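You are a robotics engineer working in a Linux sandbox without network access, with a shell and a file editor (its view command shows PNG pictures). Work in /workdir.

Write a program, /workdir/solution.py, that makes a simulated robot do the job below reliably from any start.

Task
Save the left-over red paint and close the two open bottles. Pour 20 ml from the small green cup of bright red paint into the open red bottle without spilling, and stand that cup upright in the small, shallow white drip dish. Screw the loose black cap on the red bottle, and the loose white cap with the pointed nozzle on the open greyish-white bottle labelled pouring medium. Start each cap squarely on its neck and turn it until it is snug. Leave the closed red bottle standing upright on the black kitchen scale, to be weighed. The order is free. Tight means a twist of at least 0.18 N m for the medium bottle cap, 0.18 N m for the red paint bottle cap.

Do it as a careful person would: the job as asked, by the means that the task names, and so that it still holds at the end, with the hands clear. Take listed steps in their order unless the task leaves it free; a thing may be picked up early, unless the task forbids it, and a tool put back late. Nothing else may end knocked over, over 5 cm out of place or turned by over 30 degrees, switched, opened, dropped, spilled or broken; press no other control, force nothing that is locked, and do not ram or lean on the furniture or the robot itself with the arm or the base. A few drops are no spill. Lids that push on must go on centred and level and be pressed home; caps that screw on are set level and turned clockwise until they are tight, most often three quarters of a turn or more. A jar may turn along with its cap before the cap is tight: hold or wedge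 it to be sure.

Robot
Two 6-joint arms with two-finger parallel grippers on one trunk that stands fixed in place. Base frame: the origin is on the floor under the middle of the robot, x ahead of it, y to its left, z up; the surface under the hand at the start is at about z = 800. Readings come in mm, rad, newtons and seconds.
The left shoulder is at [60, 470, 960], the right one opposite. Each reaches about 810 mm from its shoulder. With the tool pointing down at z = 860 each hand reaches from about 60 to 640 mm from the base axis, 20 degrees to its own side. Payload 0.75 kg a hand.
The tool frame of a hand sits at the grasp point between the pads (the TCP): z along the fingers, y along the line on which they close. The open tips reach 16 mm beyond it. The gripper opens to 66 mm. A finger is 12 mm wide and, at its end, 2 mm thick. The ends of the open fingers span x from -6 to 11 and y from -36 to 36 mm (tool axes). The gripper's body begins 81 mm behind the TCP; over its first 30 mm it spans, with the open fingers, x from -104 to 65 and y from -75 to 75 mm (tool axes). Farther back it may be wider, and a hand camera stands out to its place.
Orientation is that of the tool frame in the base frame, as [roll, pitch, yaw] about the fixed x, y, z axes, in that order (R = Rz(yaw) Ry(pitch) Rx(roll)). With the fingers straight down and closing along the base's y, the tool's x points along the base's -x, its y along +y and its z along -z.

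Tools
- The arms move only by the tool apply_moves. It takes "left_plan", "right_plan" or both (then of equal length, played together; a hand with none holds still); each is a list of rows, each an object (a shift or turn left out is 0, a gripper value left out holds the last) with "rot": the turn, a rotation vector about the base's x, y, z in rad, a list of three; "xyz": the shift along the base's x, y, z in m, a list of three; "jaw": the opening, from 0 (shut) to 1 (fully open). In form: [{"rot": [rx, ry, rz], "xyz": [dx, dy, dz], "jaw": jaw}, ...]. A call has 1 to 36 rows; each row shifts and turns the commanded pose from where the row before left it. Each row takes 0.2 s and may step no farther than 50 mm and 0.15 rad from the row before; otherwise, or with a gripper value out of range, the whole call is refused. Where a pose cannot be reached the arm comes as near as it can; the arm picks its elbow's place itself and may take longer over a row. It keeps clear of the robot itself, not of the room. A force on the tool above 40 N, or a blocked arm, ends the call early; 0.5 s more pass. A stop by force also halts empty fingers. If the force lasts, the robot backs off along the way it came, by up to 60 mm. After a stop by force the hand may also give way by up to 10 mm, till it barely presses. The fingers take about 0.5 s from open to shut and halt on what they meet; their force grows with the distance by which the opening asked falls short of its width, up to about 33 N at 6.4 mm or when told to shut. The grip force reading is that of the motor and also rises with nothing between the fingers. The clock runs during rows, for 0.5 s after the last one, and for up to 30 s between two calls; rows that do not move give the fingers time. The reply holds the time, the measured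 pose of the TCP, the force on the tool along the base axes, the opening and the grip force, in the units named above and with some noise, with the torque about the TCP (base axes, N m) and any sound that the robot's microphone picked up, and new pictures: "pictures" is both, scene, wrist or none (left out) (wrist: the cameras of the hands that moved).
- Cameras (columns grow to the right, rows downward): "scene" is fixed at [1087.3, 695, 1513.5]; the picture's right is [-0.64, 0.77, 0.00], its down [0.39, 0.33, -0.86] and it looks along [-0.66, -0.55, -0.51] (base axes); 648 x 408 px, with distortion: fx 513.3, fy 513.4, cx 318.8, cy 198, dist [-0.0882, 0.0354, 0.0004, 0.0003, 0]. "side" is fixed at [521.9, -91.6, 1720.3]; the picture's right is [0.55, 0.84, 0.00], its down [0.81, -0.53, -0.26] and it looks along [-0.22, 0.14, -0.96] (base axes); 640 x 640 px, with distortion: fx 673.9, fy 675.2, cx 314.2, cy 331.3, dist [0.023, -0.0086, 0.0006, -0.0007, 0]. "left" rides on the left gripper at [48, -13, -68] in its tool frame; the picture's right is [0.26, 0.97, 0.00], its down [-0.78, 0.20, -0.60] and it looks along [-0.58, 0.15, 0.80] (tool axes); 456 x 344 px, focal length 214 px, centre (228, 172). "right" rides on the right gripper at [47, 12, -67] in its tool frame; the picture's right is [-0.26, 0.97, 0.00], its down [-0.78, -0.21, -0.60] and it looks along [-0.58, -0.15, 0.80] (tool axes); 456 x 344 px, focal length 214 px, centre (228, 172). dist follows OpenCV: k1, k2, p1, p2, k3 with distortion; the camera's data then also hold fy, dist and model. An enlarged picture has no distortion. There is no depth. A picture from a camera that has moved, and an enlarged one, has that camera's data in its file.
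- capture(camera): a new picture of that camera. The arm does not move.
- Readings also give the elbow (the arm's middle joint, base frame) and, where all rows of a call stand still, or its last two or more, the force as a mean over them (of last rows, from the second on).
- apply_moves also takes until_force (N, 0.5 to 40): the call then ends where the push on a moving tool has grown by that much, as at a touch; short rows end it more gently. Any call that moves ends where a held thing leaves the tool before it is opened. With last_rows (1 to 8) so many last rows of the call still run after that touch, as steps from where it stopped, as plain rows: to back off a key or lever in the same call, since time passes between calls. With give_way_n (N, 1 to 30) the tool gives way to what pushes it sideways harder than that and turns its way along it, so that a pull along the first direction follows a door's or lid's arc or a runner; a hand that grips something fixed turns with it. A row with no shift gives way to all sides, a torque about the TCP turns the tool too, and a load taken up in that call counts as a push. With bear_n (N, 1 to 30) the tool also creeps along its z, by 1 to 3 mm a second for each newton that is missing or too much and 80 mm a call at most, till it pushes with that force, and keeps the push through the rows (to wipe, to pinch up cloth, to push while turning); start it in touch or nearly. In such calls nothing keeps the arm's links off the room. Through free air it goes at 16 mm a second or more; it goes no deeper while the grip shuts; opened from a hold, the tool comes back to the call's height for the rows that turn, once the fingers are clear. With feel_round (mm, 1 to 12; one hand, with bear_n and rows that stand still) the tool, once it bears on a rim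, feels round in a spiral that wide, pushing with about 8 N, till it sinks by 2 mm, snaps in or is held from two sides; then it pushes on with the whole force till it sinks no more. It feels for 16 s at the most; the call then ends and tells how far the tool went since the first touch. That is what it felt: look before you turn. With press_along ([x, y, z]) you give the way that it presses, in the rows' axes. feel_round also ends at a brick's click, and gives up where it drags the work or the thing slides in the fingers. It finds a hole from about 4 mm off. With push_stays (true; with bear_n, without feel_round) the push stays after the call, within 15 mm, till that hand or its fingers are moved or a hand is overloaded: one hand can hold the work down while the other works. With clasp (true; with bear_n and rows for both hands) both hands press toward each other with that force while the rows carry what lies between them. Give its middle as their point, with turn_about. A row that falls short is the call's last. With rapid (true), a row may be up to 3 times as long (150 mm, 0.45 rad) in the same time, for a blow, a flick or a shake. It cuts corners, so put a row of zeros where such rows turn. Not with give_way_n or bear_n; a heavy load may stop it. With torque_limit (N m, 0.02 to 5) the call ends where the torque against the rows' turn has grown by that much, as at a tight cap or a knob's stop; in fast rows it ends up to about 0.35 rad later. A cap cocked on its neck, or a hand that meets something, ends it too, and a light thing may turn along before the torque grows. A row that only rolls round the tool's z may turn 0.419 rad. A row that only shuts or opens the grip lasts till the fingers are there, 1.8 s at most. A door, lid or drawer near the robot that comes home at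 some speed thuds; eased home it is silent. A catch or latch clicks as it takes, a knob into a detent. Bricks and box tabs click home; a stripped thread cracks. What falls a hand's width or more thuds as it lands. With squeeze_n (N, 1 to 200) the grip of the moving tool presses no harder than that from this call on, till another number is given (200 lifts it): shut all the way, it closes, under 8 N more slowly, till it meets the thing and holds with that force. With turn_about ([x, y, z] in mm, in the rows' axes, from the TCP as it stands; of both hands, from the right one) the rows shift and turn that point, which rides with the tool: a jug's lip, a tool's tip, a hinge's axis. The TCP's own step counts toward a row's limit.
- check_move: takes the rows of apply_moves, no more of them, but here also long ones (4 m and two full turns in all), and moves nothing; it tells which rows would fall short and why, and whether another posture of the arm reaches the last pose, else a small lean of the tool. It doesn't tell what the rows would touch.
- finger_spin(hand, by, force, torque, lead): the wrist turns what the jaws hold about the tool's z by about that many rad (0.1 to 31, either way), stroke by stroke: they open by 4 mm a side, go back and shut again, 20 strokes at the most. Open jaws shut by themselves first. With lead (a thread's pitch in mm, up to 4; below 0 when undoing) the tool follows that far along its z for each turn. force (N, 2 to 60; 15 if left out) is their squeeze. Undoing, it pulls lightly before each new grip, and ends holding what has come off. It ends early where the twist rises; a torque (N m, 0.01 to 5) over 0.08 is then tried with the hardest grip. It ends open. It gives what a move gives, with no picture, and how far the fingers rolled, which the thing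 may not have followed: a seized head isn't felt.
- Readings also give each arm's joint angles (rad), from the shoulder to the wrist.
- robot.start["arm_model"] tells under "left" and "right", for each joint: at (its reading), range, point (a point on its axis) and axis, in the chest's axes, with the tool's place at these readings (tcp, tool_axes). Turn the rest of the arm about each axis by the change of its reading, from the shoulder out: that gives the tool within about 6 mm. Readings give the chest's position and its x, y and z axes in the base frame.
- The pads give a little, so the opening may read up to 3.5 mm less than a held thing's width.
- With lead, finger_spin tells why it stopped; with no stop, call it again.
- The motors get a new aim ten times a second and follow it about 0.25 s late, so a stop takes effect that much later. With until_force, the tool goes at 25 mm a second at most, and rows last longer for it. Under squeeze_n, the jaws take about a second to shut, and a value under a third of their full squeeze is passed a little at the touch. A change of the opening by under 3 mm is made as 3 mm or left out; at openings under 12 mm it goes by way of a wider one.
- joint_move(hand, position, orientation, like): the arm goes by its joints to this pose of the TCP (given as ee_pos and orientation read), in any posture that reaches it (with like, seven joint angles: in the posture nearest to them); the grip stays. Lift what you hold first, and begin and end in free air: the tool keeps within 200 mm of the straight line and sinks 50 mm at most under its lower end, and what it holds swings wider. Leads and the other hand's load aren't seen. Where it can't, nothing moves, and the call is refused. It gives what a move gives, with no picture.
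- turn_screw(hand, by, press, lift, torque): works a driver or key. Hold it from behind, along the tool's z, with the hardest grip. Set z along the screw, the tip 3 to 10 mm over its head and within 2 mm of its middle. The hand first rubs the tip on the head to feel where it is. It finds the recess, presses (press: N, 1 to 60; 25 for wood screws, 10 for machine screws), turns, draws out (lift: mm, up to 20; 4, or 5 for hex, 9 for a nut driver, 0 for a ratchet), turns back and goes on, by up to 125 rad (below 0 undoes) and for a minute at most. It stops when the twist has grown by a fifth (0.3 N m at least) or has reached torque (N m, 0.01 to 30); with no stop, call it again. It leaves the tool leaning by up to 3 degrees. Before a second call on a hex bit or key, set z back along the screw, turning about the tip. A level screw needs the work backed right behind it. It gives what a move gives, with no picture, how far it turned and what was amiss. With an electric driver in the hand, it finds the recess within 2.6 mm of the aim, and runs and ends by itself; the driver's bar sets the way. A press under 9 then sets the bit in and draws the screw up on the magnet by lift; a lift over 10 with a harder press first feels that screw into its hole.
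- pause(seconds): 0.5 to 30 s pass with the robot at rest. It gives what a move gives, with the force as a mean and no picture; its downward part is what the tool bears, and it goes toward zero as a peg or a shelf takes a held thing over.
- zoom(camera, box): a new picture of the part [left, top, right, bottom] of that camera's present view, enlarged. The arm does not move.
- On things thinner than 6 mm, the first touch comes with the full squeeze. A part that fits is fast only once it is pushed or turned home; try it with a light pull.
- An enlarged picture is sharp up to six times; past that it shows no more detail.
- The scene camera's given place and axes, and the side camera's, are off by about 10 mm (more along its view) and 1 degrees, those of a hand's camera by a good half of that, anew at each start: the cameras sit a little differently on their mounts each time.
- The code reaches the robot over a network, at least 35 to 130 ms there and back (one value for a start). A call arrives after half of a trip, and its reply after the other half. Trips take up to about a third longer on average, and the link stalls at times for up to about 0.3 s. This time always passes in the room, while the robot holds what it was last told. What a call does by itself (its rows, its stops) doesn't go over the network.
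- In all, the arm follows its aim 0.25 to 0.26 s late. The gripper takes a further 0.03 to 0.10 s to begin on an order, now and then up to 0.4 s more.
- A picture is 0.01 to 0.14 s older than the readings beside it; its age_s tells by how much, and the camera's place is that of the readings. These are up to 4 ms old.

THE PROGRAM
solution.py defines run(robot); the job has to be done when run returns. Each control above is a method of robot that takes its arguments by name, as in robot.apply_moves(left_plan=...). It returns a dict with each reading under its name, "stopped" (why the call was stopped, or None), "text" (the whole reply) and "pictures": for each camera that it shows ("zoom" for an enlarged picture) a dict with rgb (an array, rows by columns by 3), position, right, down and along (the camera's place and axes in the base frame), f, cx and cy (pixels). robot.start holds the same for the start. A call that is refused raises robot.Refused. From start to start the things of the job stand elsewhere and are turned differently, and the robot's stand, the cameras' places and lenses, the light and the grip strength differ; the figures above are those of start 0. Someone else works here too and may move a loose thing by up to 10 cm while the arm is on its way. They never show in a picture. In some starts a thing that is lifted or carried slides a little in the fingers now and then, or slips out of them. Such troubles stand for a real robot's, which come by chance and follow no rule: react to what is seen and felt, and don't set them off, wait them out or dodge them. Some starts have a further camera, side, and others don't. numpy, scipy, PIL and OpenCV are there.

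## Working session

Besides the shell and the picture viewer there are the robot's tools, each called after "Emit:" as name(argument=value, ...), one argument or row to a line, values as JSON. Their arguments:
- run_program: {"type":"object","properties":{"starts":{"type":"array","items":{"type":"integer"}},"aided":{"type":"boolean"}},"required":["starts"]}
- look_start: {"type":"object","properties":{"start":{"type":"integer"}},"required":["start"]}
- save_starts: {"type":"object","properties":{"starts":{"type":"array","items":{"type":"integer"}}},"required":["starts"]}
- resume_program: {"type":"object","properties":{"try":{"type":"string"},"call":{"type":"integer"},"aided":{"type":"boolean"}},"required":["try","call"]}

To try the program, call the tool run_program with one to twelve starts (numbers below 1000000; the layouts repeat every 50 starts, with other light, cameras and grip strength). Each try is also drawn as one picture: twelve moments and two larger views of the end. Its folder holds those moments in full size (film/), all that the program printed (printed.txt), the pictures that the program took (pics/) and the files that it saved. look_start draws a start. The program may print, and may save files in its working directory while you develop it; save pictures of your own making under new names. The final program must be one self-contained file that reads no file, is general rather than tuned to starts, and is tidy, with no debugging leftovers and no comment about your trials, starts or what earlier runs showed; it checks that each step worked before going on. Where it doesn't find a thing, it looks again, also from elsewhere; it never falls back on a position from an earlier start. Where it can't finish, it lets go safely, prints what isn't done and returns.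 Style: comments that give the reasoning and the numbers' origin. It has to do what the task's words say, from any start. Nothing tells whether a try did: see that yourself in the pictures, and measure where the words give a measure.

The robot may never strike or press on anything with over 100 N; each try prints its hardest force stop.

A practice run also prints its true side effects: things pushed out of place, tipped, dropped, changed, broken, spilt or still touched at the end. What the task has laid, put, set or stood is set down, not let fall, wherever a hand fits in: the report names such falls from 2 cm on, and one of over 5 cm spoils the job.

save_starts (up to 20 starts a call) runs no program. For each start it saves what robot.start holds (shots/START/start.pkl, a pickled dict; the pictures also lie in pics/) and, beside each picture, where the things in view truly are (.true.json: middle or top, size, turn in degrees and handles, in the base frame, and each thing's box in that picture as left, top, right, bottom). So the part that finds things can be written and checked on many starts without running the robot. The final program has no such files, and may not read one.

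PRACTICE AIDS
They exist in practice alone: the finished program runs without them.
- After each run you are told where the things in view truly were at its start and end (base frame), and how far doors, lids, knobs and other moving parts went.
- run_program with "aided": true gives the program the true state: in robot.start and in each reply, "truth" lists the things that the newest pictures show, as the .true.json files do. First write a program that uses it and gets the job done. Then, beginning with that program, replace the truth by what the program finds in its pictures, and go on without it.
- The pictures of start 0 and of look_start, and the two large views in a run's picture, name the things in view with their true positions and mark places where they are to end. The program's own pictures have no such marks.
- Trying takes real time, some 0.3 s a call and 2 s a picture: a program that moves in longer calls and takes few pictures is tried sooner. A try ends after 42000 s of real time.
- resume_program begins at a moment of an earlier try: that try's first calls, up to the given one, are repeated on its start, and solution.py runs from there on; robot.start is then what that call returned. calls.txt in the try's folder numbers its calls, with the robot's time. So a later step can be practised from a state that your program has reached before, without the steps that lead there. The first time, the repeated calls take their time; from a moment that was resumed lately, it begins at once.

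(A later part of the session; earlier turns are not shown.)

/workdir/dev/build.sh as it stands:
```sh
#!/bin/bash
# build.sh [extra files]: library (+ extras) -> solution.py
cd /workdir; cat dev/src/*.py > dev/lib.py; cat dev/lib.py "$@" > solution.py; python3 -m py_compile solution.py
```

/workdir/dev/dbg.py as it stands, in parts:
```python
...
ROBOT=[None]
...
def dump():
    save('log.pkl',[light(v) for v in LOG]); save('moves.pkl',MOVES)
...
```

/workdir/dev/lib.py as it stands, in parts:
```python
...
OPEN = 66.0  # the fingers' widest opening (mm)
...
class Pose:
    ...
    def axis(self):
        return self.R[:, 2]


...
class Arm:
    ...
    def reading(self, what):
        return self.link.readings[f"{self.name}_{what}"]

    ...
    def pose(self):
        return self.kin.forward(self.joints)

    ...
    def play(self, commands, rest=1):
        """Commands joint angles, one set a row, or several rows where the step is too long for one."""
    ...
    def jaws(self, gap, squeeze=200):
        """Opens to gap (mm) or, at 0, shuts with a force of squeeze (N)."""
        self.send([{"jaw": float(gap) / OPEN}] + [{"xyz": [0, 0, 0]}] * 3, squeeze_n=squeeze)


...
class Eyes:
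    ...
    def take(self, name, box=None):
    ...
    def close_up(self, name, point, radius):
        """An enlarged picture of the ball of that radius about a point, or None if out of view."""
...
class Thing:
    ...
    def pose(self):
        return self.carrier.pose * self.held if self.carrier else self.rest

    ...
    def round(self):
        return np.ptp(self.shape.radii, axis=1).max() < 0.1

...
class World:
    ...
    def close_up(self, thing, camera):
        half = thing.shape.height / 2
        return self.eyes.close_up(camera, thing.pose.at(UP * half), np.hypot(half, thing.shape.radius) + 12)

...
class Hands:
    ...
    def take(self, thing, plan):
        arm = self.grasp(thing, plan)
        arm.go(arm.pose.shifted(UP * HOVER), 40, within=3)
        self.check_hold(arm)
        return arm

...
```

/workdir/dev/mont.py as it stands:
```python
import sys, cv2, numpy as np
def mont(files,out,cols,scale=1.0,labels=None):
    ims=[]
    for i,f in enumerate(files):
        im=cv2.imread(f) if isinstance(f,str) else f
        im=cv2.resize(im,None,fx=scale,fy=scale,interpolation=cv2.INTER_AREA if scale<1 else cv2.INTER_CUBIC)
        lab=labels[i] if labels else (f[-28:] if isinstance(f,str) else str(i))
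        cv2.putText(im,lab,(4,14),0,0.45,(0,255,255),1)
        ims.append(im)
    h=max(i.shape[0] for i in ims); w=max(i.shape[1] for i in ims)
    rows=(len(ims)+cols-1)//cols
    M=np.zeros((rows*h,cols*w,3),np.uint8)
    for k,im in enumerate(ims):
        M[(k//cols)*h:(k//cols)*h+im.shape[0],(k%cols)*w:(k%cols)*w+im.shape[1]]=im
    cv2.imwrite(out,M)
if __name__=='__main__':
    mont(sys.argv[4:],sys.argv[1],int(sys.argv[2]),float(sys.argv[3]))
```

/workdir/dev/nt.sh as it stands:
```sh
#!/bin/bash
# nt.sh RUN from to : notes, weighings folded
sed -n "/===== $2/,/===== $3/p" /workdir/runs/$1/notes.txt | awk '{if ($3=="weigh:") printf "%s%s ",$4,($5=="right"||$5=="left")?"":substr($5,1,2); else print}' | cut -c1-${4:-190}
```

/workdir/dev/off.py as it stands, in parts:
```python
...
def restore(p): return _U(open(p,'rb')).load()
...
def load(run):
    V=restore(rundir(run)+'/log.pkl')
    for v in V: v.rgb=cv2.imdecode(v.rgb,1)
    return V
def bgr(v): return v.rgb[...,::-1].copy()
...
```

```bash
cd /workdir; dev/nt.sh 038_start70 3 7 170 | grep -v "settle"
```

```text
 307.8 #194 ===== 3 close the red bottle
 317.5 #195 jaws: left (66.0,) -> 66.1 F 0.0 
 321.5 #200 refresh:left False 
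 321.5 #203 measure:red bottle,left at [397.2 345.4 818. ] moved [-0.1  0.1  0. ] [0. 0. 0.] deg tilt 0.0 like 0.56 true-mine [ 1.8  2.6 -0.7] tilt 0 
 333.2 #209 jaws: left (0, 28) -> 51.3 F 25.0 
 335.2 #210 take:red bottle  
 341.7 #212 carry:left  
 341.7 #215 refresh:left False 
 341.7 #218 measure_held:red bottle,left at [272.6  30.5 821.5] moved [-1.8 -0.6 -0.8] [-0.1  1.2  0. ] deg tilt 1.1 like 0.46 true-mine [ 2.2  2.1 -0.2] tilt 1 
 351.3 #225 measure_held:red bottle,left at [277.9  28.4 799.5] moved [ 2.4  0.2 -0.3] [ 0.4 -0.5  0. ] deg tilt 0.5 like 0.42 true-mine [-0.3  1.7  0.8] tilt 1 
 354.5 #226 jaws: left (66.0,) -> 66.1 F 0.0 
 362.7 #229 release:left  
 362.7 #229 put:left  cpu 4
 362.7 #231 measure:red bottle at [277.5  28.6 800. ] moved [-0.4  0.1  0. ] [ 0.  0. -0.] deg tilt 0.0 like 0.57 true-mine [ 0.5  1.4 -0.7] tilt 0 
 362.7 #231 check_standing:red bottle  
 364.7 #232 jaws: left (66.0,) -> 66.1 F 0.0 
 374.4 #238 refresh:left False 
 387.3 #247 jaws: left (0, 28) -> 51.5 F 25.2 
 389.7 #249 jaws: right (66.0,) -> 66.1 F 0.0 
 396.8 #254 refresh:right False 
 396.8 #257 measure:black cap,right at [359.4 -41.4 800. ] moved [-0.1  0.   0. ] [0. 0. 0.] deg tilt 0.0 like 0.55 true-mine [0.6 1.4 0. ] tilt 0 
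 409.8 #264 jaws: right (0, 15) -> 34.6 F 12.8 
 411.7 #265 take:black cap  
 435.6 #271 carry:right  
 435.6 #275 measure_held:black cap,right at [258.6  11.2 979.3] moved [-0.5  0.1 -0.3] [ 0.2 -0.7  0. ] deg tilt 0.9 like 0.38 true-mine [0.5 1.8 0.7] tilt 0 
 435.6 #278 measure:red bottle,right at [280.6  28.2 800. ] moved [ 3.   1.5 -0. ] [ 0.7 -0.6  0. ] deg tilt 0.8 like 0.48 true-mine [-1.5  1.   0.3] tilt 0 
 449.0 #284 jaws: right (0,) -> 34.0 F 31.5 
 452.0 #285   bear right [6] {} moved [ -0.3  -0.8 -12.4] z 955.3 rolled 0.00 T [-0.65, 0.31, -0.01] None
 459.8 #286   bear right [5.  2.5] {'torque_limit': 0.3} moved [ 0.1  0.6 -1.3] z 954.0 rolled 2.49 T [0.28, -0.31, 0.08] None
 461.2 #287 jaws: right (0,) -> 34.0 F 32.0 
 468.5 #288   bear right [5.   2.91] {'torque_limit': 0.3} moved [ 0.3 -0.2 -2.4] z 951.6 rolled 2.28 T [0.3, -0.14, -0.38]  hand): the torque grew by the amount asked; t
 470.9 #290 jaws: right (np.float64(49.8),) -> 49.9 F 0.1 
 479.9 #292 jaws: right (0,) -> 34.4 F 33.5 
 481.3 #293   bear right [5.  1.8] {'torque_limit': 0.3} moved [-0.4 -0.1  0. ] z 955.5 rolled 0.04 T [0.43, -0.29, 0.04] hand): the torque grew by the amount asked; th
 483.0 #294 jaws: right (66.0,) -> 66.1 F 0.2 
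 493.3 #297 release:right  
 494.9 #298 jaws: left (66.0,) -> 65.5 F 0.0 
 502.5 #301 STOPPED the left arm fell short of its aim [ 481.61  252.73 1002.03]
 502.5 #301 release:left TROUBLE the left arm fell short of its aim
 507.8 #311 search:red bottle True [278.  39. 800.] true-mine [ 0.3  2.2 -2. ] tilt 0 
 507.8 #311 ===== 3 close the red bottle
 515.7 #312 jaws: right (66.0,) -> 66.1 F 0.1 
 525.1 #318 refresh:right False 
 531.9 #322 jaws: right (0, 28) -> 50.6 F 25.2 
 534.3 #324 jaws: left (66.0,) -> 65.5 F 0.0 
 549.8 #333 jaws: left (0,) -> 34.6 F 32.7 
 550.9 #334   bear left [5.  3.5] {'torque_limit': 0.3} moved [ 1.6 -0.1  0.2] z 959.6 rolled 0.05 T [-0.18, -0.18, -0.3] and): the torque grew by the amount asked; the
 553.4 #336 jaws: left (np.float64(49.8),) -> 49.7 F 0.0 
 559.5 #341 jaws: left (0,) -> 34.4 F 33.2 
 560.6 #342   bear left [5.  1.8] {'torque_limit': 0.3} moved [ 2.2 -0.7 -0.3] z 956.8 rolled 0.01 T [-0.24, 0.14, -0.02] and): the torque grew by the amount asked; the
 562.1 #343 jaws: left (66.0,) -> 66.1 F 0.0 
 569.8 #346 release:left  
 571.4 #347 jaws: right (66.0,) -> 65.5 F 0.2 
 582.9 #351 release:right  
 582.9 #353 measure:red bottle at [281.3  40.9 800. ] moved [-0.8  0.1  0. ] [0. 0. 0.] deg tilt 0.0 like 0.52 true-mine [ 0.7  2.1 -2. ] tilt 0 
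 582.9 #353 check_standing:red bottle  
 582.9 #353 ===== 4 stand the red bottle on the scale
 585.8 #354 jaws: left (66.0,) -> 66.1 F 0.1 
 591.6 #359 refresh:left False 
 591.6 #362 measure:red bottle,left at [281.4  41.4 800. ] moved [0.  0.5 0. ] [0. 0. 0.] deg tilt 0.0 like 0.47 true-mine [ 0.6  1.6 -2. ] tilt 0 
 604.3 #369 jaws: left (0, 28) -> 50.9 F 25.0 
 607.5 #371 take:red bottle  
 614.9 #373 carry:left  
 614.9 #376 refresh:left False 
 614.9 #379 measure_held:red bottle,left at [398.3 347.2 839.3] moved [1.5 0.2 0.3] [ 0.1  0.6 -0. ] deg tilt 0.6 like 0.45 true-mine [ 1.   2.4 -2.2] tilt 1 
 624.4 #386 measure_held:red bottle,left at [397.5 345.8 818.6] moved [-0.3 -0.2  0.1] [ 0.  0. -0.] deg tilt 0.2 like 0.48 true-mine [ 1.7  2.  -1.6] tilt 0 
 627.6 #387 jaws: left (66.0,) -> 65.5 F 0.0 
 634.0 #390 release:left  
 634.0 #390 put:left,scale  
 634.0 #392 measure:red bottle at [397.3 345.8 818. ] moved [-0.1 -0.1  0. ] [0. 0. 0.] deg tilt 0.0 like 0.52 true-mine [ 1.7  2.2 -2. ] tilt 0 
 634.0 #392 check_standing:red bottle  
 634.0 #392 ===== 5 close the medium bottle
 643.8 #393 jaws: right (66.0,) -> 65.5 F 0.0 
 654.1 #402 refresh:right False 
 654.1 #405 measure:medium bottle,right at [478.4 -75.7 800. ] moved [-0.1 -0.   0. ] [0. 0. 0.] deg tilt 0.0 like 0.30 true-mine [0.6 0.7 0. ] tilt 0 
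 669.4 #414 jaws: right (0, 25) -> 31.5 F 23.2 
 672.6 #416 take:medium bottle  
 675.5 #417 STOPPED the right arm was stopped in row 7 (right hand): the held thing left the tool; the commanded pose is now the measured one [397.32 -50.35 988.7 ]
 675.5 #417 carry:right TROUBLE the right arm was stopped in row 7 (right hand): the held thing left the tool; the commanded pose is now the measured one
 675.5 #417 put:right TROUBLE the right arm was stopped in row 7 (right hand): the held thing left the tool; the commanded pose is now the measured one
 677.2 #418 jaws: right (66.0,) -> 66.1 F 0.1 
 684.7 #421 release:right  
 684.7 #429 search:medium bottle True [447. -68. 800.] true-mine [1.9 2.1 0. ] tilt 0 
 684.7 #429 ===== 5 close the medium bottle
 697.3 #430 jaws: right (66.0,) -> 66.1 F 0.1 
 701.7 #434 refresh:right False 
 701.7 #437 measure:medium bottle,right at [448.4 -66.8 800. ] moved [1.3 1.3 0. ] [0. 0. 0.] deg tilt 0.0 like 0.37 true-mine [0.6 0.8 0. ] tilt 0 
 716.8 #446 jaws: right (0, 25) -> 31.7 F 22.6 
 719.9 #448 take:medium bottle  
 724.8 #451 carry:right  
 724.8 #454 refresh:right False 
 724.8 #457 measure_held:medium bottle,right at [354.7 -29.3 822.7] moved [-0.4 -0.9 -0.4] [-0.4  0.8  0. ] deg tilt 0.6 like 0.33 true-mine [-0.4  1.1 -0.7] tilt 1 
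 739.7 #467 measure_held:medium bottle,right at [355.7 -30.1 800.7] moved [-0.7 -1.8 -0.7] [-0.2 -0.6 -0. ] deg tilt 1.0 like 0.32 true-mine [-0.3  1.4 -0.7] tilt 0 
 743.1 #468 jaws: right (66.0,) -> 65.5 F 0.0 
 750.7 #471 release:right  
 750.7 #471 put:right  cpu 4
 750.7 #473 measure:medium bottle at [354.1 -31.3 800. ] moved [-1.6 -1.3  0. ] [0. 0. 0.] deg tilt 0.0 like 0.39 true-mine [-0.1  1.3  0. ] tilt 0 
 750.7 #473 check_standing:medium bottle  
 752.6 #474 jaws: left (66.0,) -> 65.5 F 0.1 
 760.1 #479 refresh:left False 
 770.3 #486 jaws: left (0, 28) -> 58.0 F 25.2 
 772.8 #488 jaws: right (66.0,) -> 65.5 F 0.1 
 778.3 #493 refresh:right False 
 778.3 #496 measure:white cap,right at [ 369.5 -151.3  800. ] moved [ 0.2 -0.5  0. ] [0. 0. 0.] deg tilt 0.0 like 0.37 true-mine [ 0.5  1.3 -0.8] tilt 0 
 790.4 #502 jaws: right (0, 15) -> 35.8 F 12.7 
 792.4 #503 take:white cap  
 806.0 #506 carry:right  
 806.0 #510 measure_held:white cap,right at [334.1 -45.2 987.7] moved [ 0.  -0.2  0.1] [-0.1  0.1 -0. ] deg tilt 0.5 like 0.36 true-mine [-0.2  1.   0.5] tilt 0 
 806.0 #513 measure:medium bottle,right at [353.3 -34.7 800.2] moved [-2.1  0.4  0.2] [ 0.4  1.3 -0. ] deg tilt 0.9 like 0.39 true-mine [ 1.6  2.3 -0.1] tilt 0 
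 821.5 #521 jaws: right (0,) -> 35.5 F 31.8 
 824.5 #522   bear right [6] {} moved [ 0.  -0.8 -0.6] z 976.7 rolled 0.00 T [-0.29, 0.22, -0.02] None
 828.8 #523   bear right [6] {'feel_round': 4} moved [ 0.6  0.9 -8.3] z 968.4 rolled 0.01 T [0.13, -0.17, -0.01]  hand): it sank and bears again, or is held fr
 836.5 #524   bear right [5.  2.5] {'torque_limit': 0.3} moved [ 0.1  0.3 -2.5] z 965.9 rolled 2.50 T [0.19, -0.71, 0.09] None
 837.9 #525 jaws: right (0,) -> 35.6 F 32.4 
 845.5 #526   bear right [5.  2.9] {'torque_limit': 0.3} moved [-1.1 -0.2 -2.5] z 963.5 rolled 2.27 T [-0.05, -0.12, -0.09]  hand): the torque grew by the amount asked; t
 847.9 #528 jaws: right (np.float64(51.4),) -> 51.3 F 0.1 
 858.1 #531 jaws: right (0,) -> 35.6 F 32.6 
 859.2 #532   bear right [5.  1.8] {'torque_limit': 0.3} moved [-0.   0.2 -0. ] z 965.8 rolled 0.01 T [0.2, -0.27, 0.03] hand): the torque grew by the amount asked; th
 860.8 #533 jaws: right (66.0,) -> 65.5 F 0.1 
 871.2 #536 release:right  
 872.8 #537 jaws: left (66.0,) -> 66.1 F 0.2 
 882.0 #540 release:left  
 882.0 #542 measure:medium bottle at [356.9 -32.5 800. ] moved [2.  1.9 0. ] [0. 0. 0.] deg tilt 0.0 like 0.43 true-mine [  1.1   1.5 -17.1] tilt 0 
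 882.0 #542 check_standing:medium bottle  
 882.0 #542 ===== 6 put the medium bottle back
 884.7 #543 jaws: right (66.0,) -> 65.5 F 0.0 
 890.2 #548 refresh:right False 
 890.2 #551 measure:medium bottle,right at [357.5 -31.8 800. ] moved [0.6 0.7 0. ] [0. 0. 0.] deg tilt 0.0 like 0.38 true-mine [  0.5   0.8 -17.1] tilt 0 
 900.2 #555 jaws: right (0, 25) -> 36.0 F 22.8 
 903.4 #557 take:medium bottle  
 908.8 #560 carry:right  
 908.8 #563 refresh:right False 
 908.8 #566 measure_held:medium bottle,right at [476.  -76.1 819.8] moved [-0.4 -0.4  0.5] [0.2 0.  0. ] deg tilt 0.4 like 0.32 true-mine [  1.    0.7 -17.9] tilt 0 
 926.9 #580 measure_held:medium bottle,right at [480.  -74.8 801.1] moved [ 0.4 -0.3  0.1] [-0.2 -0.1 -0. ] deg tilt 0.5 like 0.30 true-mine [ -0.2   0.9 -18.2] tilt 0 
 930.4 #581 jaws: right (66.0,) -> 66.1 F 0.0 
 938.4 #584 release:right  
 938.4 #584 put:right  cpu 5
 938.4 #586 measure:medium bottle at [477.9 -76.3 800. ] moved [-2.1 -1.5  0. ] [0. 0. 0.] deg tilt 0.0 like 0.40 true-mine [  1.1   1.3 -17.1] tilt 0 
 938.4 #586 check_standing:medium bottle  
 938.4 #586 ===== 7 see that all is still in place
```

View /workdir/runs/038_start70/film.png

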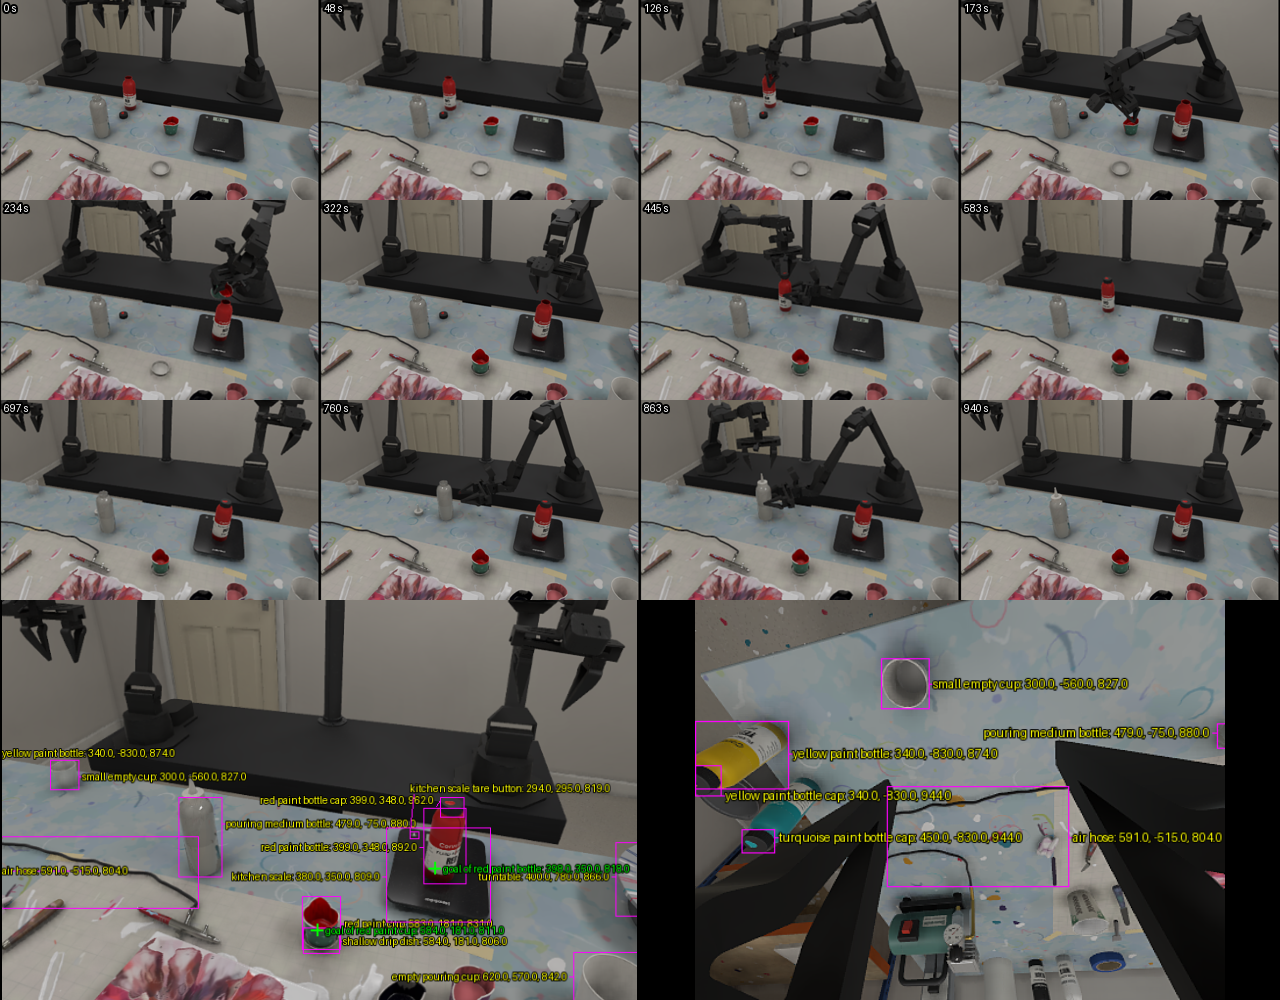

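```bash
cd /workdir/dev; sed -n 290,304p ../runs/038_start70/calls.txt | cut -c1-260; python3 - <<'E'
from off import *
M=restore('/workdir/runs/038_start70/moves.pkl')
for m in M:
    if 240<=m['call']<=250 or 293<=m['call']<=303: print(m['call'],m['arm'],m['n'],'q',m['q'].round(2),'cmd-q',(m['cmd']-m['q']).round(3),m['pose'].p.round(1),'ax',m['pose'].axis.round(2),m['gap'],np.round(m['F']),m['stopped'])
E
grep -n "settle" ../runs/038_start70/notes.txt | awk '$2>365 && $2<392'; ls ../runs/038_start70/film
```

```text
290 470.9 s apply_moves
291 478.3 s apply_moves
292 479.9 s apply_moves
293 481.3 s apply_moves
294 483.0 s apply_moves
295 485.2 s apply_moves
296 492.4 s apply_moves
297 493.3 s joint_move
298 494.9 s apply_moves
299 497.2 s apply_moves
300 499.9 s apply_moves
301 502.5 s apply_moves
302 506.9 s apply_moves
303 507.8 s joint_move
304 507.9 s zoom
240 left 7 q [ 0.81  0.49  2.38 -0.79 -1.28  0.17] cmd-q [ 0.   -0.   -0.01  0.    0.    0.  ] [273.   80.2 889.6] ax [ 0.11 -0.99 -0.09] 66.1 [-6. 10.  8.] None
241 left 3 q [ 0.82  0.49  2.39 -0.78 -1.28  0.16] cmd-q [ 0.   -0.    0.    0.   -0.01 -0.  ] [271.8  80.2 889.1] ax [ 0.11 -0.99 -0.09] 66.1 [ 6. -5.  3.] None
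242 left 9 q [ 0.9   0.55  2.25 -0.72 -1.2   0.2 ] cmd-q [ 0.01 -0.01 -0.01  0.01  0.   -0.  ] [277.8  37.2 885.1] ax [ 0.1  -0.99 -0.09] 66.1 [-6. 11.  8.] None
243 left 3 q [ 0.91  0.55  2.25 -0.7  -1.21  0.19] cmd-q [ 0.   -0.01  0.01  0.   -0.01 -0.  ] [276.8  35.8 887.7] ax [ 0.11 -0.99 -0.08] 66.1 [ 5. -6.  4.] None
244 left 3 q [ 0.9   0.55  2.25 -0.72 -1.21  0.19] cmd-q [-0.   -0.01  0.01 -0.    0.    0.  ] [275.8  37.8 885. ] ax [ 0.1  -0.99 -0.09] 66.1 [ 1. -4.  3.] None
245 left 3 q [ 0.9   0.55  2.25 -0.71 -1.2   0.19] cmd-q [ 0.   -0.01  0.    0.   -0.01 -0.  ] [277.4  38.2 884.8] ax [ 0.11 -0.99 -0.09] 66.1 [ 5. -4.  2.] None
246 left 3 q [ 0.9   0.55  2.25 -0.7  -1.21  0.19] cmd-q [ 0.   -0.01  0.    0.   -0.01 -0.01] [276.6  37.5 885.6] ax [ 0.11 -0.99 -0.08] 66.1 [ 6. -3.  2.] None
247 left 4 q [ 0.91  0.55  2.26 -0.7  -1.22  0.19] cmd-q [ 0.   -0.01  0.    0.   -0.   -0.  ] [275.7  37.5 886.6] ax [ 0.11 -0.99 -0.08] 51.5 [ 3. -3.  3.] None
248 left 2 q [ 0.9   0.55  2.26 -0.7  -1.22  0.18] cmd-q [ 0.    0.   -0.01  0.   -0.01 -0.01] [275.7  37.5 886.7] ax [ 0.11 -0.99 -0.07] 51.5 [-3.  5.  9.] None
249 right 4 q [-0.   -0.36  1.72  0.    1.8  -0.  ] cmd-q [ 0.   -0.   -0.01 -0.    0.    0.  ] [ 299.8 -472.1 1126.6] ax [-0.01 -0.02 -1.  ] 66.1 [-1.  1.  0.] None
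250 right 20 q [0.95 0.63 1.04 0.02 1.46 2.48] cmd-q [ 0.01 -0.   -0.02  0.    0.    0.01] [361.5 -40.2 940.6] ax [ 0.01  0.01 -1.  ] 66.1 [ -8. -15.  -1.] None
294 right 4 q [ 1.15  0.68  0.89  0.01  1.53 -2.61] cmd-q [-0.   -0.03 -0.01 -0.    0.    0.  ] [278.1  28.6 955. ] ax [ 0.02  0.04 -1.  ] 66.1 [-4. -7. -2.] None
295 right 8 q [ 1.15  0.69  0.76  0.01  1.65 -2.61] cmd-q [-0.   -0.   -0.04 -0.    0.02 -0.  ] [277.1  27.  990.7] ax [ 0.02  0.04 -1.  ] 66.1 [-12. -25.  -8.] None
296 right 32 q [-0.01 -0.38  1.72  0.02  1.79  0.05] cmd-q [ 0.   -0.01 -0.03 -0.    0.03  0.01] [ 298.3 -471.1 1126.7] ax [ 0.  0. -1.] 66.1 [10.  0.  6.] None
298 left 4 q [ 0.91  0.55  2.25 -0.69 -1.23  0.18] cmd-q [ 0. -0. -0. -0. -0.  0.] [276.7  35.8 888.7] ax [ 0.11 -0.99 -0.06] 65.5 [ 2. -2.  1.] None
299 left 9 q [ 0.78  0.48  2.42 -0.81 -1.34  0.13] cmd-q [ 0.   -0.03  0.01  0.01 -0.01 -0.01] [271.6  93.8 895.4] ax [ 0.11 -0.99 -0.06] 65.5 [  6.  -9. -13.] None
300 left 7 q [ 0.78  0.16  2.44 -0.88 -1.12  0.36] cmd-q [ 0.   -0.02  0.01  0.   -0.01 -0.01] [271.9  94.8 976.5] ax [ 0.11 -0.99 -0.06] 65.5 [  8.  -9. -11.] None
301 left 26 q [ 0.5  -0.04  2.16 -0.73 -0.02  0.36] cmd-q [0. 0. 0. 0. 0. 0.] [ 481.6  252.7 1002. ] ax [ 0.76 -0.4  -0.51] 65.5 [ 3.  3. -6.] the left arm fell short of its aim
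302 left 17 q [ 0.05 -0.35  1.63 -0.1   1.82 -0.  ] cmd-q [-0.02 -0.03  0.06  0.03 -0.03 -0.01] [ 308.4  468.4 1147.7] ax [ 0.04  0.02 -1.  ] 65.5 [  0.  -2. -10.] None
138: 374.4 #235   settle left [270.  95. 891.] [ 3.2 -1.5  0.8] -> [0.9 0.  2.2] 0.5deg n 1 F [-8.  6.  6.]
140: 378.3 #241   settle left [272.  81. 890.] [-1.1  0.4  0.3] -> [0.1 0.4 0.8] 0.1deg n 1 F [ 6. -5.  3.]
141: 385.5 #246   settle left [277.  37. 886.] [-1.3  0.2  0.8] -> [-0.  -0.1  0.3] 0.4deg n 4 F [ 6. -3.  2.]
00_0s.png
01_48s.png
02_126s.png
03_173s.png
04_234s.png
05_322s.png
06_445s.png
07_583s.png
08_697s.png
09_760s.png
10_863s.png
11_940s.png
```

```bash
cd /workdir/runs; grep -c "fell short" 0[23]*/notes.txt | grep -v ":0"; grep -h "STOPPED" 0[23]*/notes.txt | cut -c1-170; echo; for r in 038*; do echo $r; grep -A1 -B0 "release:" $r/notes.txt | grep "measure:" | cut -c1-170; grep -E "TROUBLE|search.*#[0-9]{3}|#[0-9]{3} search|True $" $r/notes.txt | cut -c1-150; done
```

```text
038_start70/notes.txt:2
 788.7 #542 STOPPED left stopped in row 2 (left hand): the force on the tool passed its limit at 40 N (the readings are from after the stop); the commanded pose is now th
 895.2 #626 STOPPED the right arm was stopped in row 5 (right hand): the held thing left the tool; the commanded pose is now the measured one [ 477.51 -165.53  985.98]
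 687.2 #404 STOPPED the right arm was stopped in row 5 (right hand): the held thing left the tool; the commanded pose is now the measured one [ 418.57 -140.9   982.71]
 593.3 #354 STOPPED the right arm was stopped in row 7 (right hand): the held thing left the tool; the commanded pose is now the measured one [ 432.57 -227.77  986.73]
 324.2 #204 STOPPED the left arm was stopped in row 13 (left hand): the held thing left the tool; the commanded pose is now the measured one [298.83  84.49 953.92]
 345.2 #220 STOPPED the left arm was stopped in row 3 (left hand): the force on the tool passed its limit at 40 N (the readings are from after the stop); the commanded po
1390.8 #773 STOPPED the right arm was stopped in row 3 (right hand): the force on the tool passed its limit at 40 N (the readings are from after the stop); the commanded 
1393.2 #774 STOPPED the right arm was stopped in row 5 (right hand): the force on the tool passed its limit at 40 N (the readings are from after the stop); the commanded 
 531.2 #309 STOPPED the left arm was stopped in row 7 (left hand): the held thing left the tool; the commanded pose is now the measured one [400.44 244.52 982.4 ]
 574.5 #335 STOPPED the right arm was stopped in row 7 (right hand): the held thing left the tool; the commanded pose is now the measured one [ 467.97 -104.97  983.24]
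 502.5 #301 STOPPED the left arm fell short of its aim [ 481.61  252.73 1002.03]
 675.5 #417 STOPPED the right arm was stopped in row 7 (right hand): the held thing left the tool; the commanded pose is now the measured one [397.32 -50.35 988.7 ]

038_start70
 582.9 #353 measure:red bottle at [281.3  40.9 800. ] moved [-0.8  0.1  0. ] [0. 0. 0.] deg tilt 0.0 like 0.52 true-mine [ 0.7  2.1 -2. ] tilt 0 
 882.0 #542 measure:medium bottle at [356.9 -32.5 800. ] moved [2.  1.9 0. ] [0. 0. 0.] deg tilt 0.0 like 0.43 true-mine [  1.1   1.5 -17.1] tilt 0 
 502.5 #301 release:left TROUBLE the left arm fell short of its aim
 507.8 #311 search:red bottle True [278.  39. 800.] true-mine [ 0.3  2.2 -2. ] tilt 0 
 675.5 #417 carry:right TROUBLE the right arm was stopped in row 7 (right hand): the held thing left the tool; the commanded pose is now the measured 
 675.5 #417 put:right TROUBLE the right arm was stopped in row 7 (right hand): the held thing left the tool; the commanded pose is now the measured on
 684.7 #429 search:medium bottle True [447. -68. 800.] true-mine [1.9 2.1 0. ] tilt 0 
038_start81
 526.9 #314 measure:red bottle at [318.9  -1.9 800. ] moved [ 0.2 -1.2  0. ] [0. 0. 0.] deg tilt 0.0 like 0.54 true-mine [-4.9 -5.1 -2. ] tilt 0 
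 774.2 #472 measure:medium bottle at [ 397.3 -119.5  800. ] moved [0.5 0.7 0. ] [0. 0. 0.] deg tilt 0.0 like 0.39 true-mine [ -6.3  -6.5 -17.1] tilt 0 
038_start82
 522.6 #321 measure:red bottle at [322.9   7.7 800. ] moved [-0.2  2.1  0. ] [0. 0. 0.] deg tilt 0.0 like 0.55 true-mine [ 3.1  0.3 -2. ] tilt 0 
 771.5 #485 measure:medium bottle at [ 441.5 -133.3  800. ] moved [0.5 0.6 0. ] [0. 0. 0.] deg tilt 0.0 like 0.40 true-mine [  3.5   0.3 -17.1] tilt 0 
038_start83
 656.5 #400 measure:red bottle at [316.   -7.7 800. ] moved [ 0.9 -1.4  0. ] [0. 0. 0.] deg tilt 0.0 like 0.51 true-mine [-1.  -4.3 -2. ] tilt 0 
 870.4 #528 measure:medium bottle at [ 436.1 -159.1  800. ] moved [1.  1.3 0. ] [0. 0. 0.] deg tilt 0.0 like 0.38 true-mine [ -1.1  -3.9 -17.1] tilt 0 
038_start84
 490.2 #297 measure:red bottle at [326.7 -19.  800. ] moved [1.6 0.4 0. ] [0. 0. 0.] deg tilt 0.0 like 0.52 true-mine [-6.7  5.  -2. ] tilt 0 
 734.3 #456 measure:medium bottle at [ 428.3 -118.4  800. ] moved [ 1.7 -0.1  0. ] [0. 0. 0.] deg tilt 0.0 like 0.40 true-mine [ -5.3   7.4 -17.1] tilt 0 
 566.3 #352 search:white cap False [ 373. -255.  800.]  
038_start85
 490.1 #297 measure:red bottle at [377.2 -88.3 800. ] moved [-0.9 -0.2  0. ] [0. 0. 0.] deg tilt 0.0 like 0.54 true-mine [-1.2  5.3 -2. ] tilt 0 
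 731.2 #452 measure:medium bottle at [ 399.1 -185.4  800. ] moved [0.4 0.5 0. ] [0. 0. 0.] deg tilt 0.0 like 0.40 true-mine [ -1.1   5.4 -17.1] tilt 0 
```

```bash
cd /workdir/runs; for r in 038_start8*; do echo == $r; ../dev/nt.sh $r 1 2 1500 | sed -n '/measure_held:cup/,$p' | grep -v settle | cut -c1-200 | sed 's/ *[0-9.]* #[0-9]* tip: / T /' | tr '\n' ' ' | cut -c1-1200; echo; done
```

```text
== 038_start81
 234.8 #118 measure_held:cup,left,right at [412.3 327.2 950.6] moved [-0.3 -0.3  0.6] [ 0.3 -0.3 -0.9] deg tilt 0.1 like 0.59 true-mine [-0.2 -5.3 -0.4] tilt 1   244.1 #120 tip:left 0.0 -> 24.0  149 149 149  249.9 #127 tip:left 24.0 -> 30.0  149 149 149  254.6 #133 tip:left 30.0 -> 36.0  149 149 149  259.3 #139 tip:left 36.0 -> 42.0  149 149 149  264.0 #145 tip:left 42.0 -> 48.0  149 149 149  268.6 #151 tip:left 48.0 -> 54.0  134 154 155 157 158 158 157  279.2 #165 tip:left 54.0 -> 65.0  168 172 174 175  285.1 #173 tip:left 65.0 -> 50.0   294.0 #175 tip:left 50.0 -> 0.0  174  302.5 #179 ===== 2 stand the cup in the dish 

== 038_start82
 204.0 #109 measure_held:cup,left,right at [385.4 199.5 952.9] moved [-0.3 -0.1  1.3] [-0.3  0.5  0.5] deg tilt 0.7 like 0.60 true-mine [ 2.3  0.4 -0.7] tilt 0   213.5 #111 tip:left 0.0 -> 24.0  149 149 149  218.2 #117 tip:left 24.0 -> 30.0  149 149 149  222.8 #123 tip:left 30.0 -> 36.0  149 149 149  227.5 #129 tip:left 36.0 -> 42.0  149 149 149  232.2 #135 tip:left 42.0 -> 48.0  149 149 149  236.9 #141 tip:left 48.0 -> 54.0  134 154 156 158 158 157  246.1 #153 tip:left 54.0 -> 65.0  167 172 174 174 174  253.4 #163 tip:left 65.0 -> 50.0   262.3 #165 tip:left 50.0 -> 0.0  175  270.8 #169 ===== 2 stand the cup in the dish 

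== 038_start83
 213.9 #109 measure_held:cup,left,right at [434.  318.9 953.1] moved [-0.4 -0.7  0.2] [-0.5  0.1  0.2] deg tilt 0.6 like 0.61 true-mine [ 0.  -2.2  0.1] tilt 1   227.7 #114 tip:left 0.0 -> 24.0  149 149 149  232.8 #120 tip:left 24.0 -> 30.0  149 149 149  237.8 #126 tip:left 30.0 -> 36.0  149 149 149  242.8 #132 tip:left 36.0 -> 42.0  149 149 149  247.9 #138 tip:left 42.0 -> 48.0  149 149 149  254.2 #145 tip:left 48.0 -> 54.0  150 153 155 156 157 158 159 159 159  268.5 #163 tip:left 54.0 -> 64.3  165 170 172 173 174 175  277.9 #175 tip:left 64.3 -> 49.3   287.4 #177 tip:left 49.3 -> 0.0  175  297.0 #181 ===== 2 stand the cup in the dish 

== 038_start84
 193.2 #101 measure_held:cup,left,right at [336.1 216.6 949.9] moved [-0.2  0.6  0.8] [ 0.1  0.4 -0.7] deg tilt 0.9 like 0.57 true-mine [-11.5   5.6   0.3] tilt 0   204.4 #104 tip:left 0.0 -> 24.0  149 149 149  209.2 #110 tip:left 24.0 -> 30.0  149 149 149  213.9 #116 tip:left 30.0 -> 36.0  149 149 149  218.7 #122 tip:left 36.0 -> 42.0  149 149 149  223.4 #128 tip:left 42.0 -> 48.0  149 149 149  228.2 #134 tip:left 48.0 -> 54.0  149 154 156 157 158 157  237.6 #146 tip:left 54.0 -> 65.0  167 172 173 174 175  245.0 #156 tip:left 65.0 -> 50.0   253.9 #158 tip:left 50.0 -> 0.0  174  262.1 #162 ===== 2 stand the cup in the dish 

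== 038_start85
 192.8 #101 measure_held:cup,left,right at [327.7 165.3 950.2] moved [ 0.2 -0.6 -0.2] [ 0.4 -0.5  1.3] deg tilt 0.5 like 0.56 true-mine [-3.5  4.8  0. ] tilt 0   203.9 #104 tip:left 0.0 -> 24.0  149 149 149  208.8 #110 tip:left 24.0 -> 30.0  149 149 149  213.6 #116 tip:left 30.0 -> 36.0  149 149 149  218.6 #122 tip:left 36.0 -> 42.0  149 149 149  223.4 #128 tip:left 42.0 -> 48.0  149 149 149  228.2 #134 tip:left 48.0 -> 54.0  143 156 158 159 160 160 159  239.0 #148 tip:left 54.0 -> 63.6  167 172 174 175  245.2 #156 tip:left 63.6 -> 48.6   254.1 #158 tip:left 48.6 -> 0.0  174  262.4 #162 ===== 2 stand the cup in the dish 
```

```bash
cd /workdir; python3 - <<'E'
import json,glob
f=sorted(glob.glob('shots/3/pics/*scene*.true.json'))[0]
d=json.load(open(f))
for t in (d if isinstance(d,list) else d.get('things',d)):
    if 'red' in str(t): print(t)
E
ls runs/038_start81; ls runs/038_start81/pics | tail -3; grep -rn -i "densit\|1\.33" dev/*.py | grep -v "lib" | head
```

```text
{'name': 'red paint cup', 'centre': [317.0, 128.0, 827.0], 'size': [59.0, 54.0, 54.0], 'yaw': 21.0, 'tilt': 0, 'foot_top_z': [800.0, 854.0], 'box': [347, 219, 376, 250]}
{'name': 'red paint bottle', 'centre': [376.0, -22.0, 874.0], 'size': [53.0, 53.0, 149.0], 'yaw': 168.0, 'tilt': 0, 'foot_top_z': [800.0, 949.0], 'box': [334, 235, 362, 301]}
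{'name': 'red paint bottle cap', 'centre': [360.0, -90.0, 808.0], 'size': [36.0, 36.0, 16.0], 'yaw': -90.0, 'tilt': 0, 'foot_top_z': [800.0, 816.0], 'box': [314, 298, 332, 316]}
calls.txt
film
film.png
log.pkl
moves.pkl
notes.txt
pics
printed.txt
solution.py
state_1.pkl
state_2.pkl
state_3.pkl
state_4.pkl
state_5.pkl
state_6.pkl
state_7.pkl
560_zoom.png
561_zoom.json
561_zoom.png
```

```bash
cd /workdir/dev; python3 - <<'E'
from off import *
ims=[]
for run,calls in (('038_start81',range(150,160)),('038_start82',range(140,150)),('038_start85',range(133,143))):
    V=[v for v in load(run) if v.call in calls and v.tag.startswith('weigh')][:3]
    for v in V:
        im=cv2.resize(bgr(v),(456,344)); cv2.putText(im,'%s %d'%(run[-2:],v.call),(5,20),0,.6,(0,255,0),2); ims.append(im)
cv2.imwrite('m1.png',np.vstack([np.hstack(ims[i:i+3]) for i in range(0,9,3)]))
E
```

```text
(no output)
```

View /workdir/dev/m1.png

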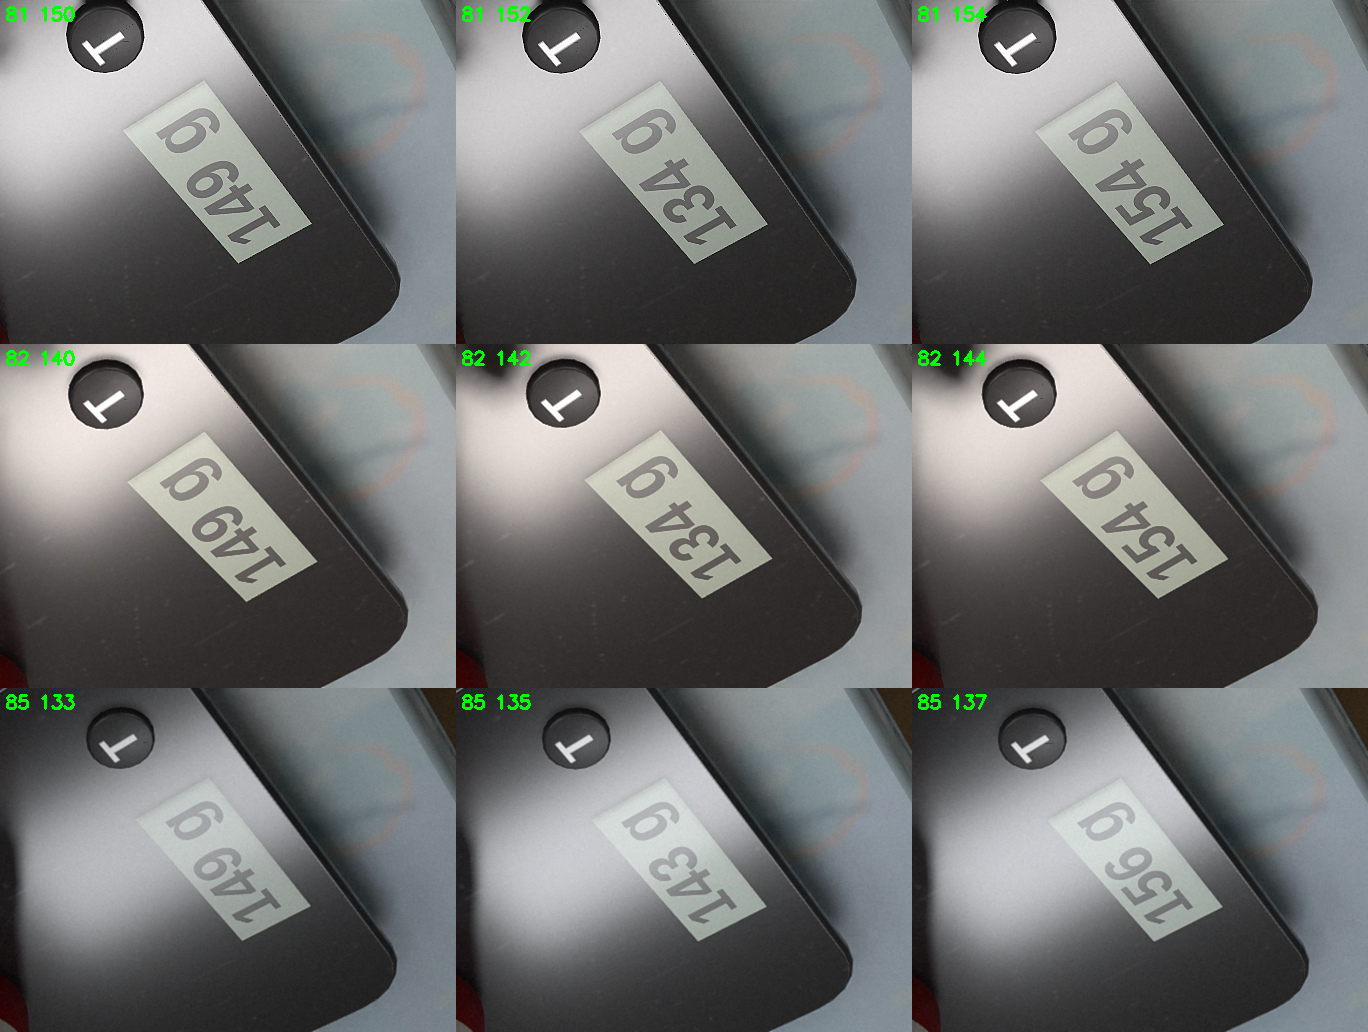

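```bash
cd /workdir; grep -h -i "DENSITY =\|g/ml" runs/*/solution.py dev/*.py | sort | uniq -c; ls runs | head -50 | tr '\n' ' '; for r in runs/01[5-9]* runs/02[0-8]*; do echo "== $r $(wc -l < $r/printed.txt) $(grep -l DENSITY $r/solution.py | wc -l)"; done 2>/dev/null | head -40
```

```text
     18 DENSITY = 1.12  # g/ml: the scale's gain over the fall of the paint's level in the cup
     27 DENSITY = 1.33  # g/ml, from weighing known volumes of this paint on the scale
005_start21 006_start21 007_start21 008_start21 008_start3 009_start3 009_start9 010_start3 011_start3 012_start3 013_start3 014_start3 015_start3 016_start3 017_start3 018_start3 019_start3 020_start3 021_start3 022_start3 023_start0 023_start12 023_start21 023_start34 023_start45 023_start7 024_start0 025_start0 025_start1 025_start2 026_start0 027_start0 028_start0 028_start7 029_start60 029_start61 029_start62 029_start63 029_start64 029_start65 030_start64 031_start0 032_start0 032_start64 033_start66 033_start67 033_start68 033_start69 033_start70 033_start71 == runs/015_start3 10 0
== runs/016_start3 14 0
== runs/017_start3 12 0
== runs/018_start3 31 0
== runs/019_start3 0 0
== runs/020_start3 63 0
== runs/021_start3 7 0
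== runs/022_start3 27 0
== runs/023_start0 1 0
== runs/023_start12 1 0
== runs/023_start21 1 0
== runs/023_start34 1 0
== runs/023_start45 1 0
== runs/023_start7 1 0
== runs/024_start0 9 1
== runs/025_start0 2 1
== runs/025_start1 2 1
== runs/025_start2 2 1
== runs/026_start0 7 1
== runs/027_start0 54 0
== runs/028_start0 2 1
== runs/028_start7 3 1
```

```bash
cd /workdir; for r in runs/*/; do d=$(grep -h "DENSITY =" $r/solution.py | cut -c11-14); [ -n "$d" ] && echo -n "$(basename $r):$d "; done; echo; for r in 030_start64 031_start0 032_start0 027_start0; do echo == $r; head -c 1500 runs/$r/printed.txt; done; diff <(tail -60 runs/031_start0/solution.py) <(tail -60 runs/032_start0/solution.py) | head -70
```

```text
024_start0:1.12 025_start0:1.12 025_start1:1.12 025_start2:1.12 026_start0:1.12 028_start0:1.12 028_start7:1.12 029_start60:1.12 029_start61:1.12 029_start62:1.12 029_start63:1.12 029_start64:1.12 029_start65:1.12 030_start64:1.12 031_start0:1.12 032_start0:1.12 032_start64:1.12 033_start66:1.33 033_start67:1.33 033_start68:1.33 033_start69:1.33 033_start70:1.33 033_start71:1.33 033_start72:1.33 033_start73:1.33 034_start70:1.33 035_start70:1.33 036_start66:1.33 036_start70:1.33 036_start72:1.33 036_start74:1.33 036_start75:1.33 036_start76:1.33 037_start77:1.33 037_start78:1.33 037_start79:1.33 037_start80:1.33 038_start70:1.33 038_start81:1.33 038_start82:1.33 038_start83:1.33 038_start84:1.33 038_start85:1.33 
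== 030_start64
time 838.9 calls 499 pics 64 cpu 33
== 031_start0
grams [0, 0] call 32
grams [56, 56] call 73
grams [12, 12] call 120
time 275.8 calls 120 pics 51 cpu 86
== 032_start0
grams [0, 0] call 32
grams [None, None] call 70
grams [None, 47] call 123
time 270.8 calls 123 pics 51 cpu 80
== 027_start0
start 497.9 [273.2, 19.3, 973.6] [-3.061, 0.063, 0.81] [1.124, 0.712, 0.0, 0.778, 0.096, 1.684, -2.817] F [-0.6, -0.1, 7.9] T [0.22, -0.14, -0.02] None L [266.0, 41.5, 883.0]
time_s: 505.8
left_ee_pos: [266.0, 41.5, 883.0]
left_orientation: [2.777, 1.473, 1.648]
left_wrist_force: [-1.2, 0.2, -2.6]
left_mean force: [0.07, 0.21, 3.89]
left_wrist_torque: [-0.17, -0.15, 0.11]
left_finger_gap: 51.1
left_finger_force: 25.0
left_joint angles: [1.119, 0.517, 0.0, 2.367, -0.01, -1.22, -0.033]
left_elbow: [146.9, 289.9, 1191.8]
right_ee_pos: [272.3, 20.0, 963.9]
right_orientation: [-3.067, 0.068, 0.796]
right_wrist_force: [3.0, 5.3, 2.9]
right_mean force: [1.68, 4.31, 12.16]
right_wrist_torque: [-0.22, 0.23, 0.03]
right_finger_gap: 33.8
right_finger_force: 31.5
right_joint angles: [1.127, 0.717, 0.0, 0.801, 0.093, 1.662, -2.801]
right_elbow: [164.0, -251.0, 1147.1]
right joints allow a turn about the tool's z of: [5.76, -0.175]
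the right tool went since the first touch: [-0.7, 0.7, -9.7]
chest position: [-0.1, -0.1, 959.9]
chest axes: [[1.0, 0.0, 0.0], [0.0, 1.0, 0.0],
feel 505.8 [272.3, 20.0, 963.9] [-3.067, 0.068, 0.796] [1.127, 0.717, 0.0, 0.801, 0.093, 1.662, -2.801] F [3.0, 5.3, 2.9] T [-0.22, 0.23, 0.03] stopped in row 3 (right hand): it sank and bears again, or is held from two sides; the commanded pose is now the measured one L [266.0, 41.5, 883.0]
pause 507.4 [272.3, 20.0, 963.9] [-3.068, 0.068, 0.796] [1.127, 0.717, 0.0, 0.801, 0.093, 1.662, -2.801] F [2.3, 5.8, 2.9] T [-0.2,54c54
<     self.tip(arm,pouring,0,82,8); self.link.call("pause",seconds=12); self.tip(arm,pouring,82,60,20); self.link.call("pause",seconds=4); self.tip(arm,pouring,60,0,15)
---
>     self.tip(arm,pouring,0,54,8); self.link.call("pause",seconds=10); self.tip(arm,pouring,54,39,20); self.link.call("pause",seconds=4); self.tip(arm,pouring,39,0,15)
```

```bash
cd /workdir; cat > dev/x.py <<'E'

def run(robot):
    ROBOT[0]=robot
    job,k,CALLS[0]=restore('/workdir/runs/038_start70/state_3.pkl'); job.link.readings.update(robot.start); JOB[0]=job
    M=[m for m in restore('/workdir/runs/038_start70/moves.pkl') if m['arm']=='left']
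    arm=job.arms['left']; arm.command=[m for m in M if m['call']==248][0]['cmd']
    def show(tag):
        job.eyes.close_up('side',np.array([278,30,880.]),110); job.eyes.close_up('scene',np.array([278,30,880.]),110); job.eyes.take('left')
        t=TRUTH.get('red paint bottle'); print(tag,t['centre'],t['tilt'],arm.pose.p.round(1),arm.gap,arm.reading('wrist_force'))
    show('held'); arm.jaws(OPEN); show('open')
    a,b=arm.command,[m for m in M if m['call']==299][0]['cmd']
    for t in (.15,.3,.5,.75,1):
        arm.play(list(np.linspace(arm.command,a+t*(b-a),3)[1:])); show(t)
    dump()
E
dev/build.sh dev/dbg.py dev/x.py
```

```text
(no output)
```

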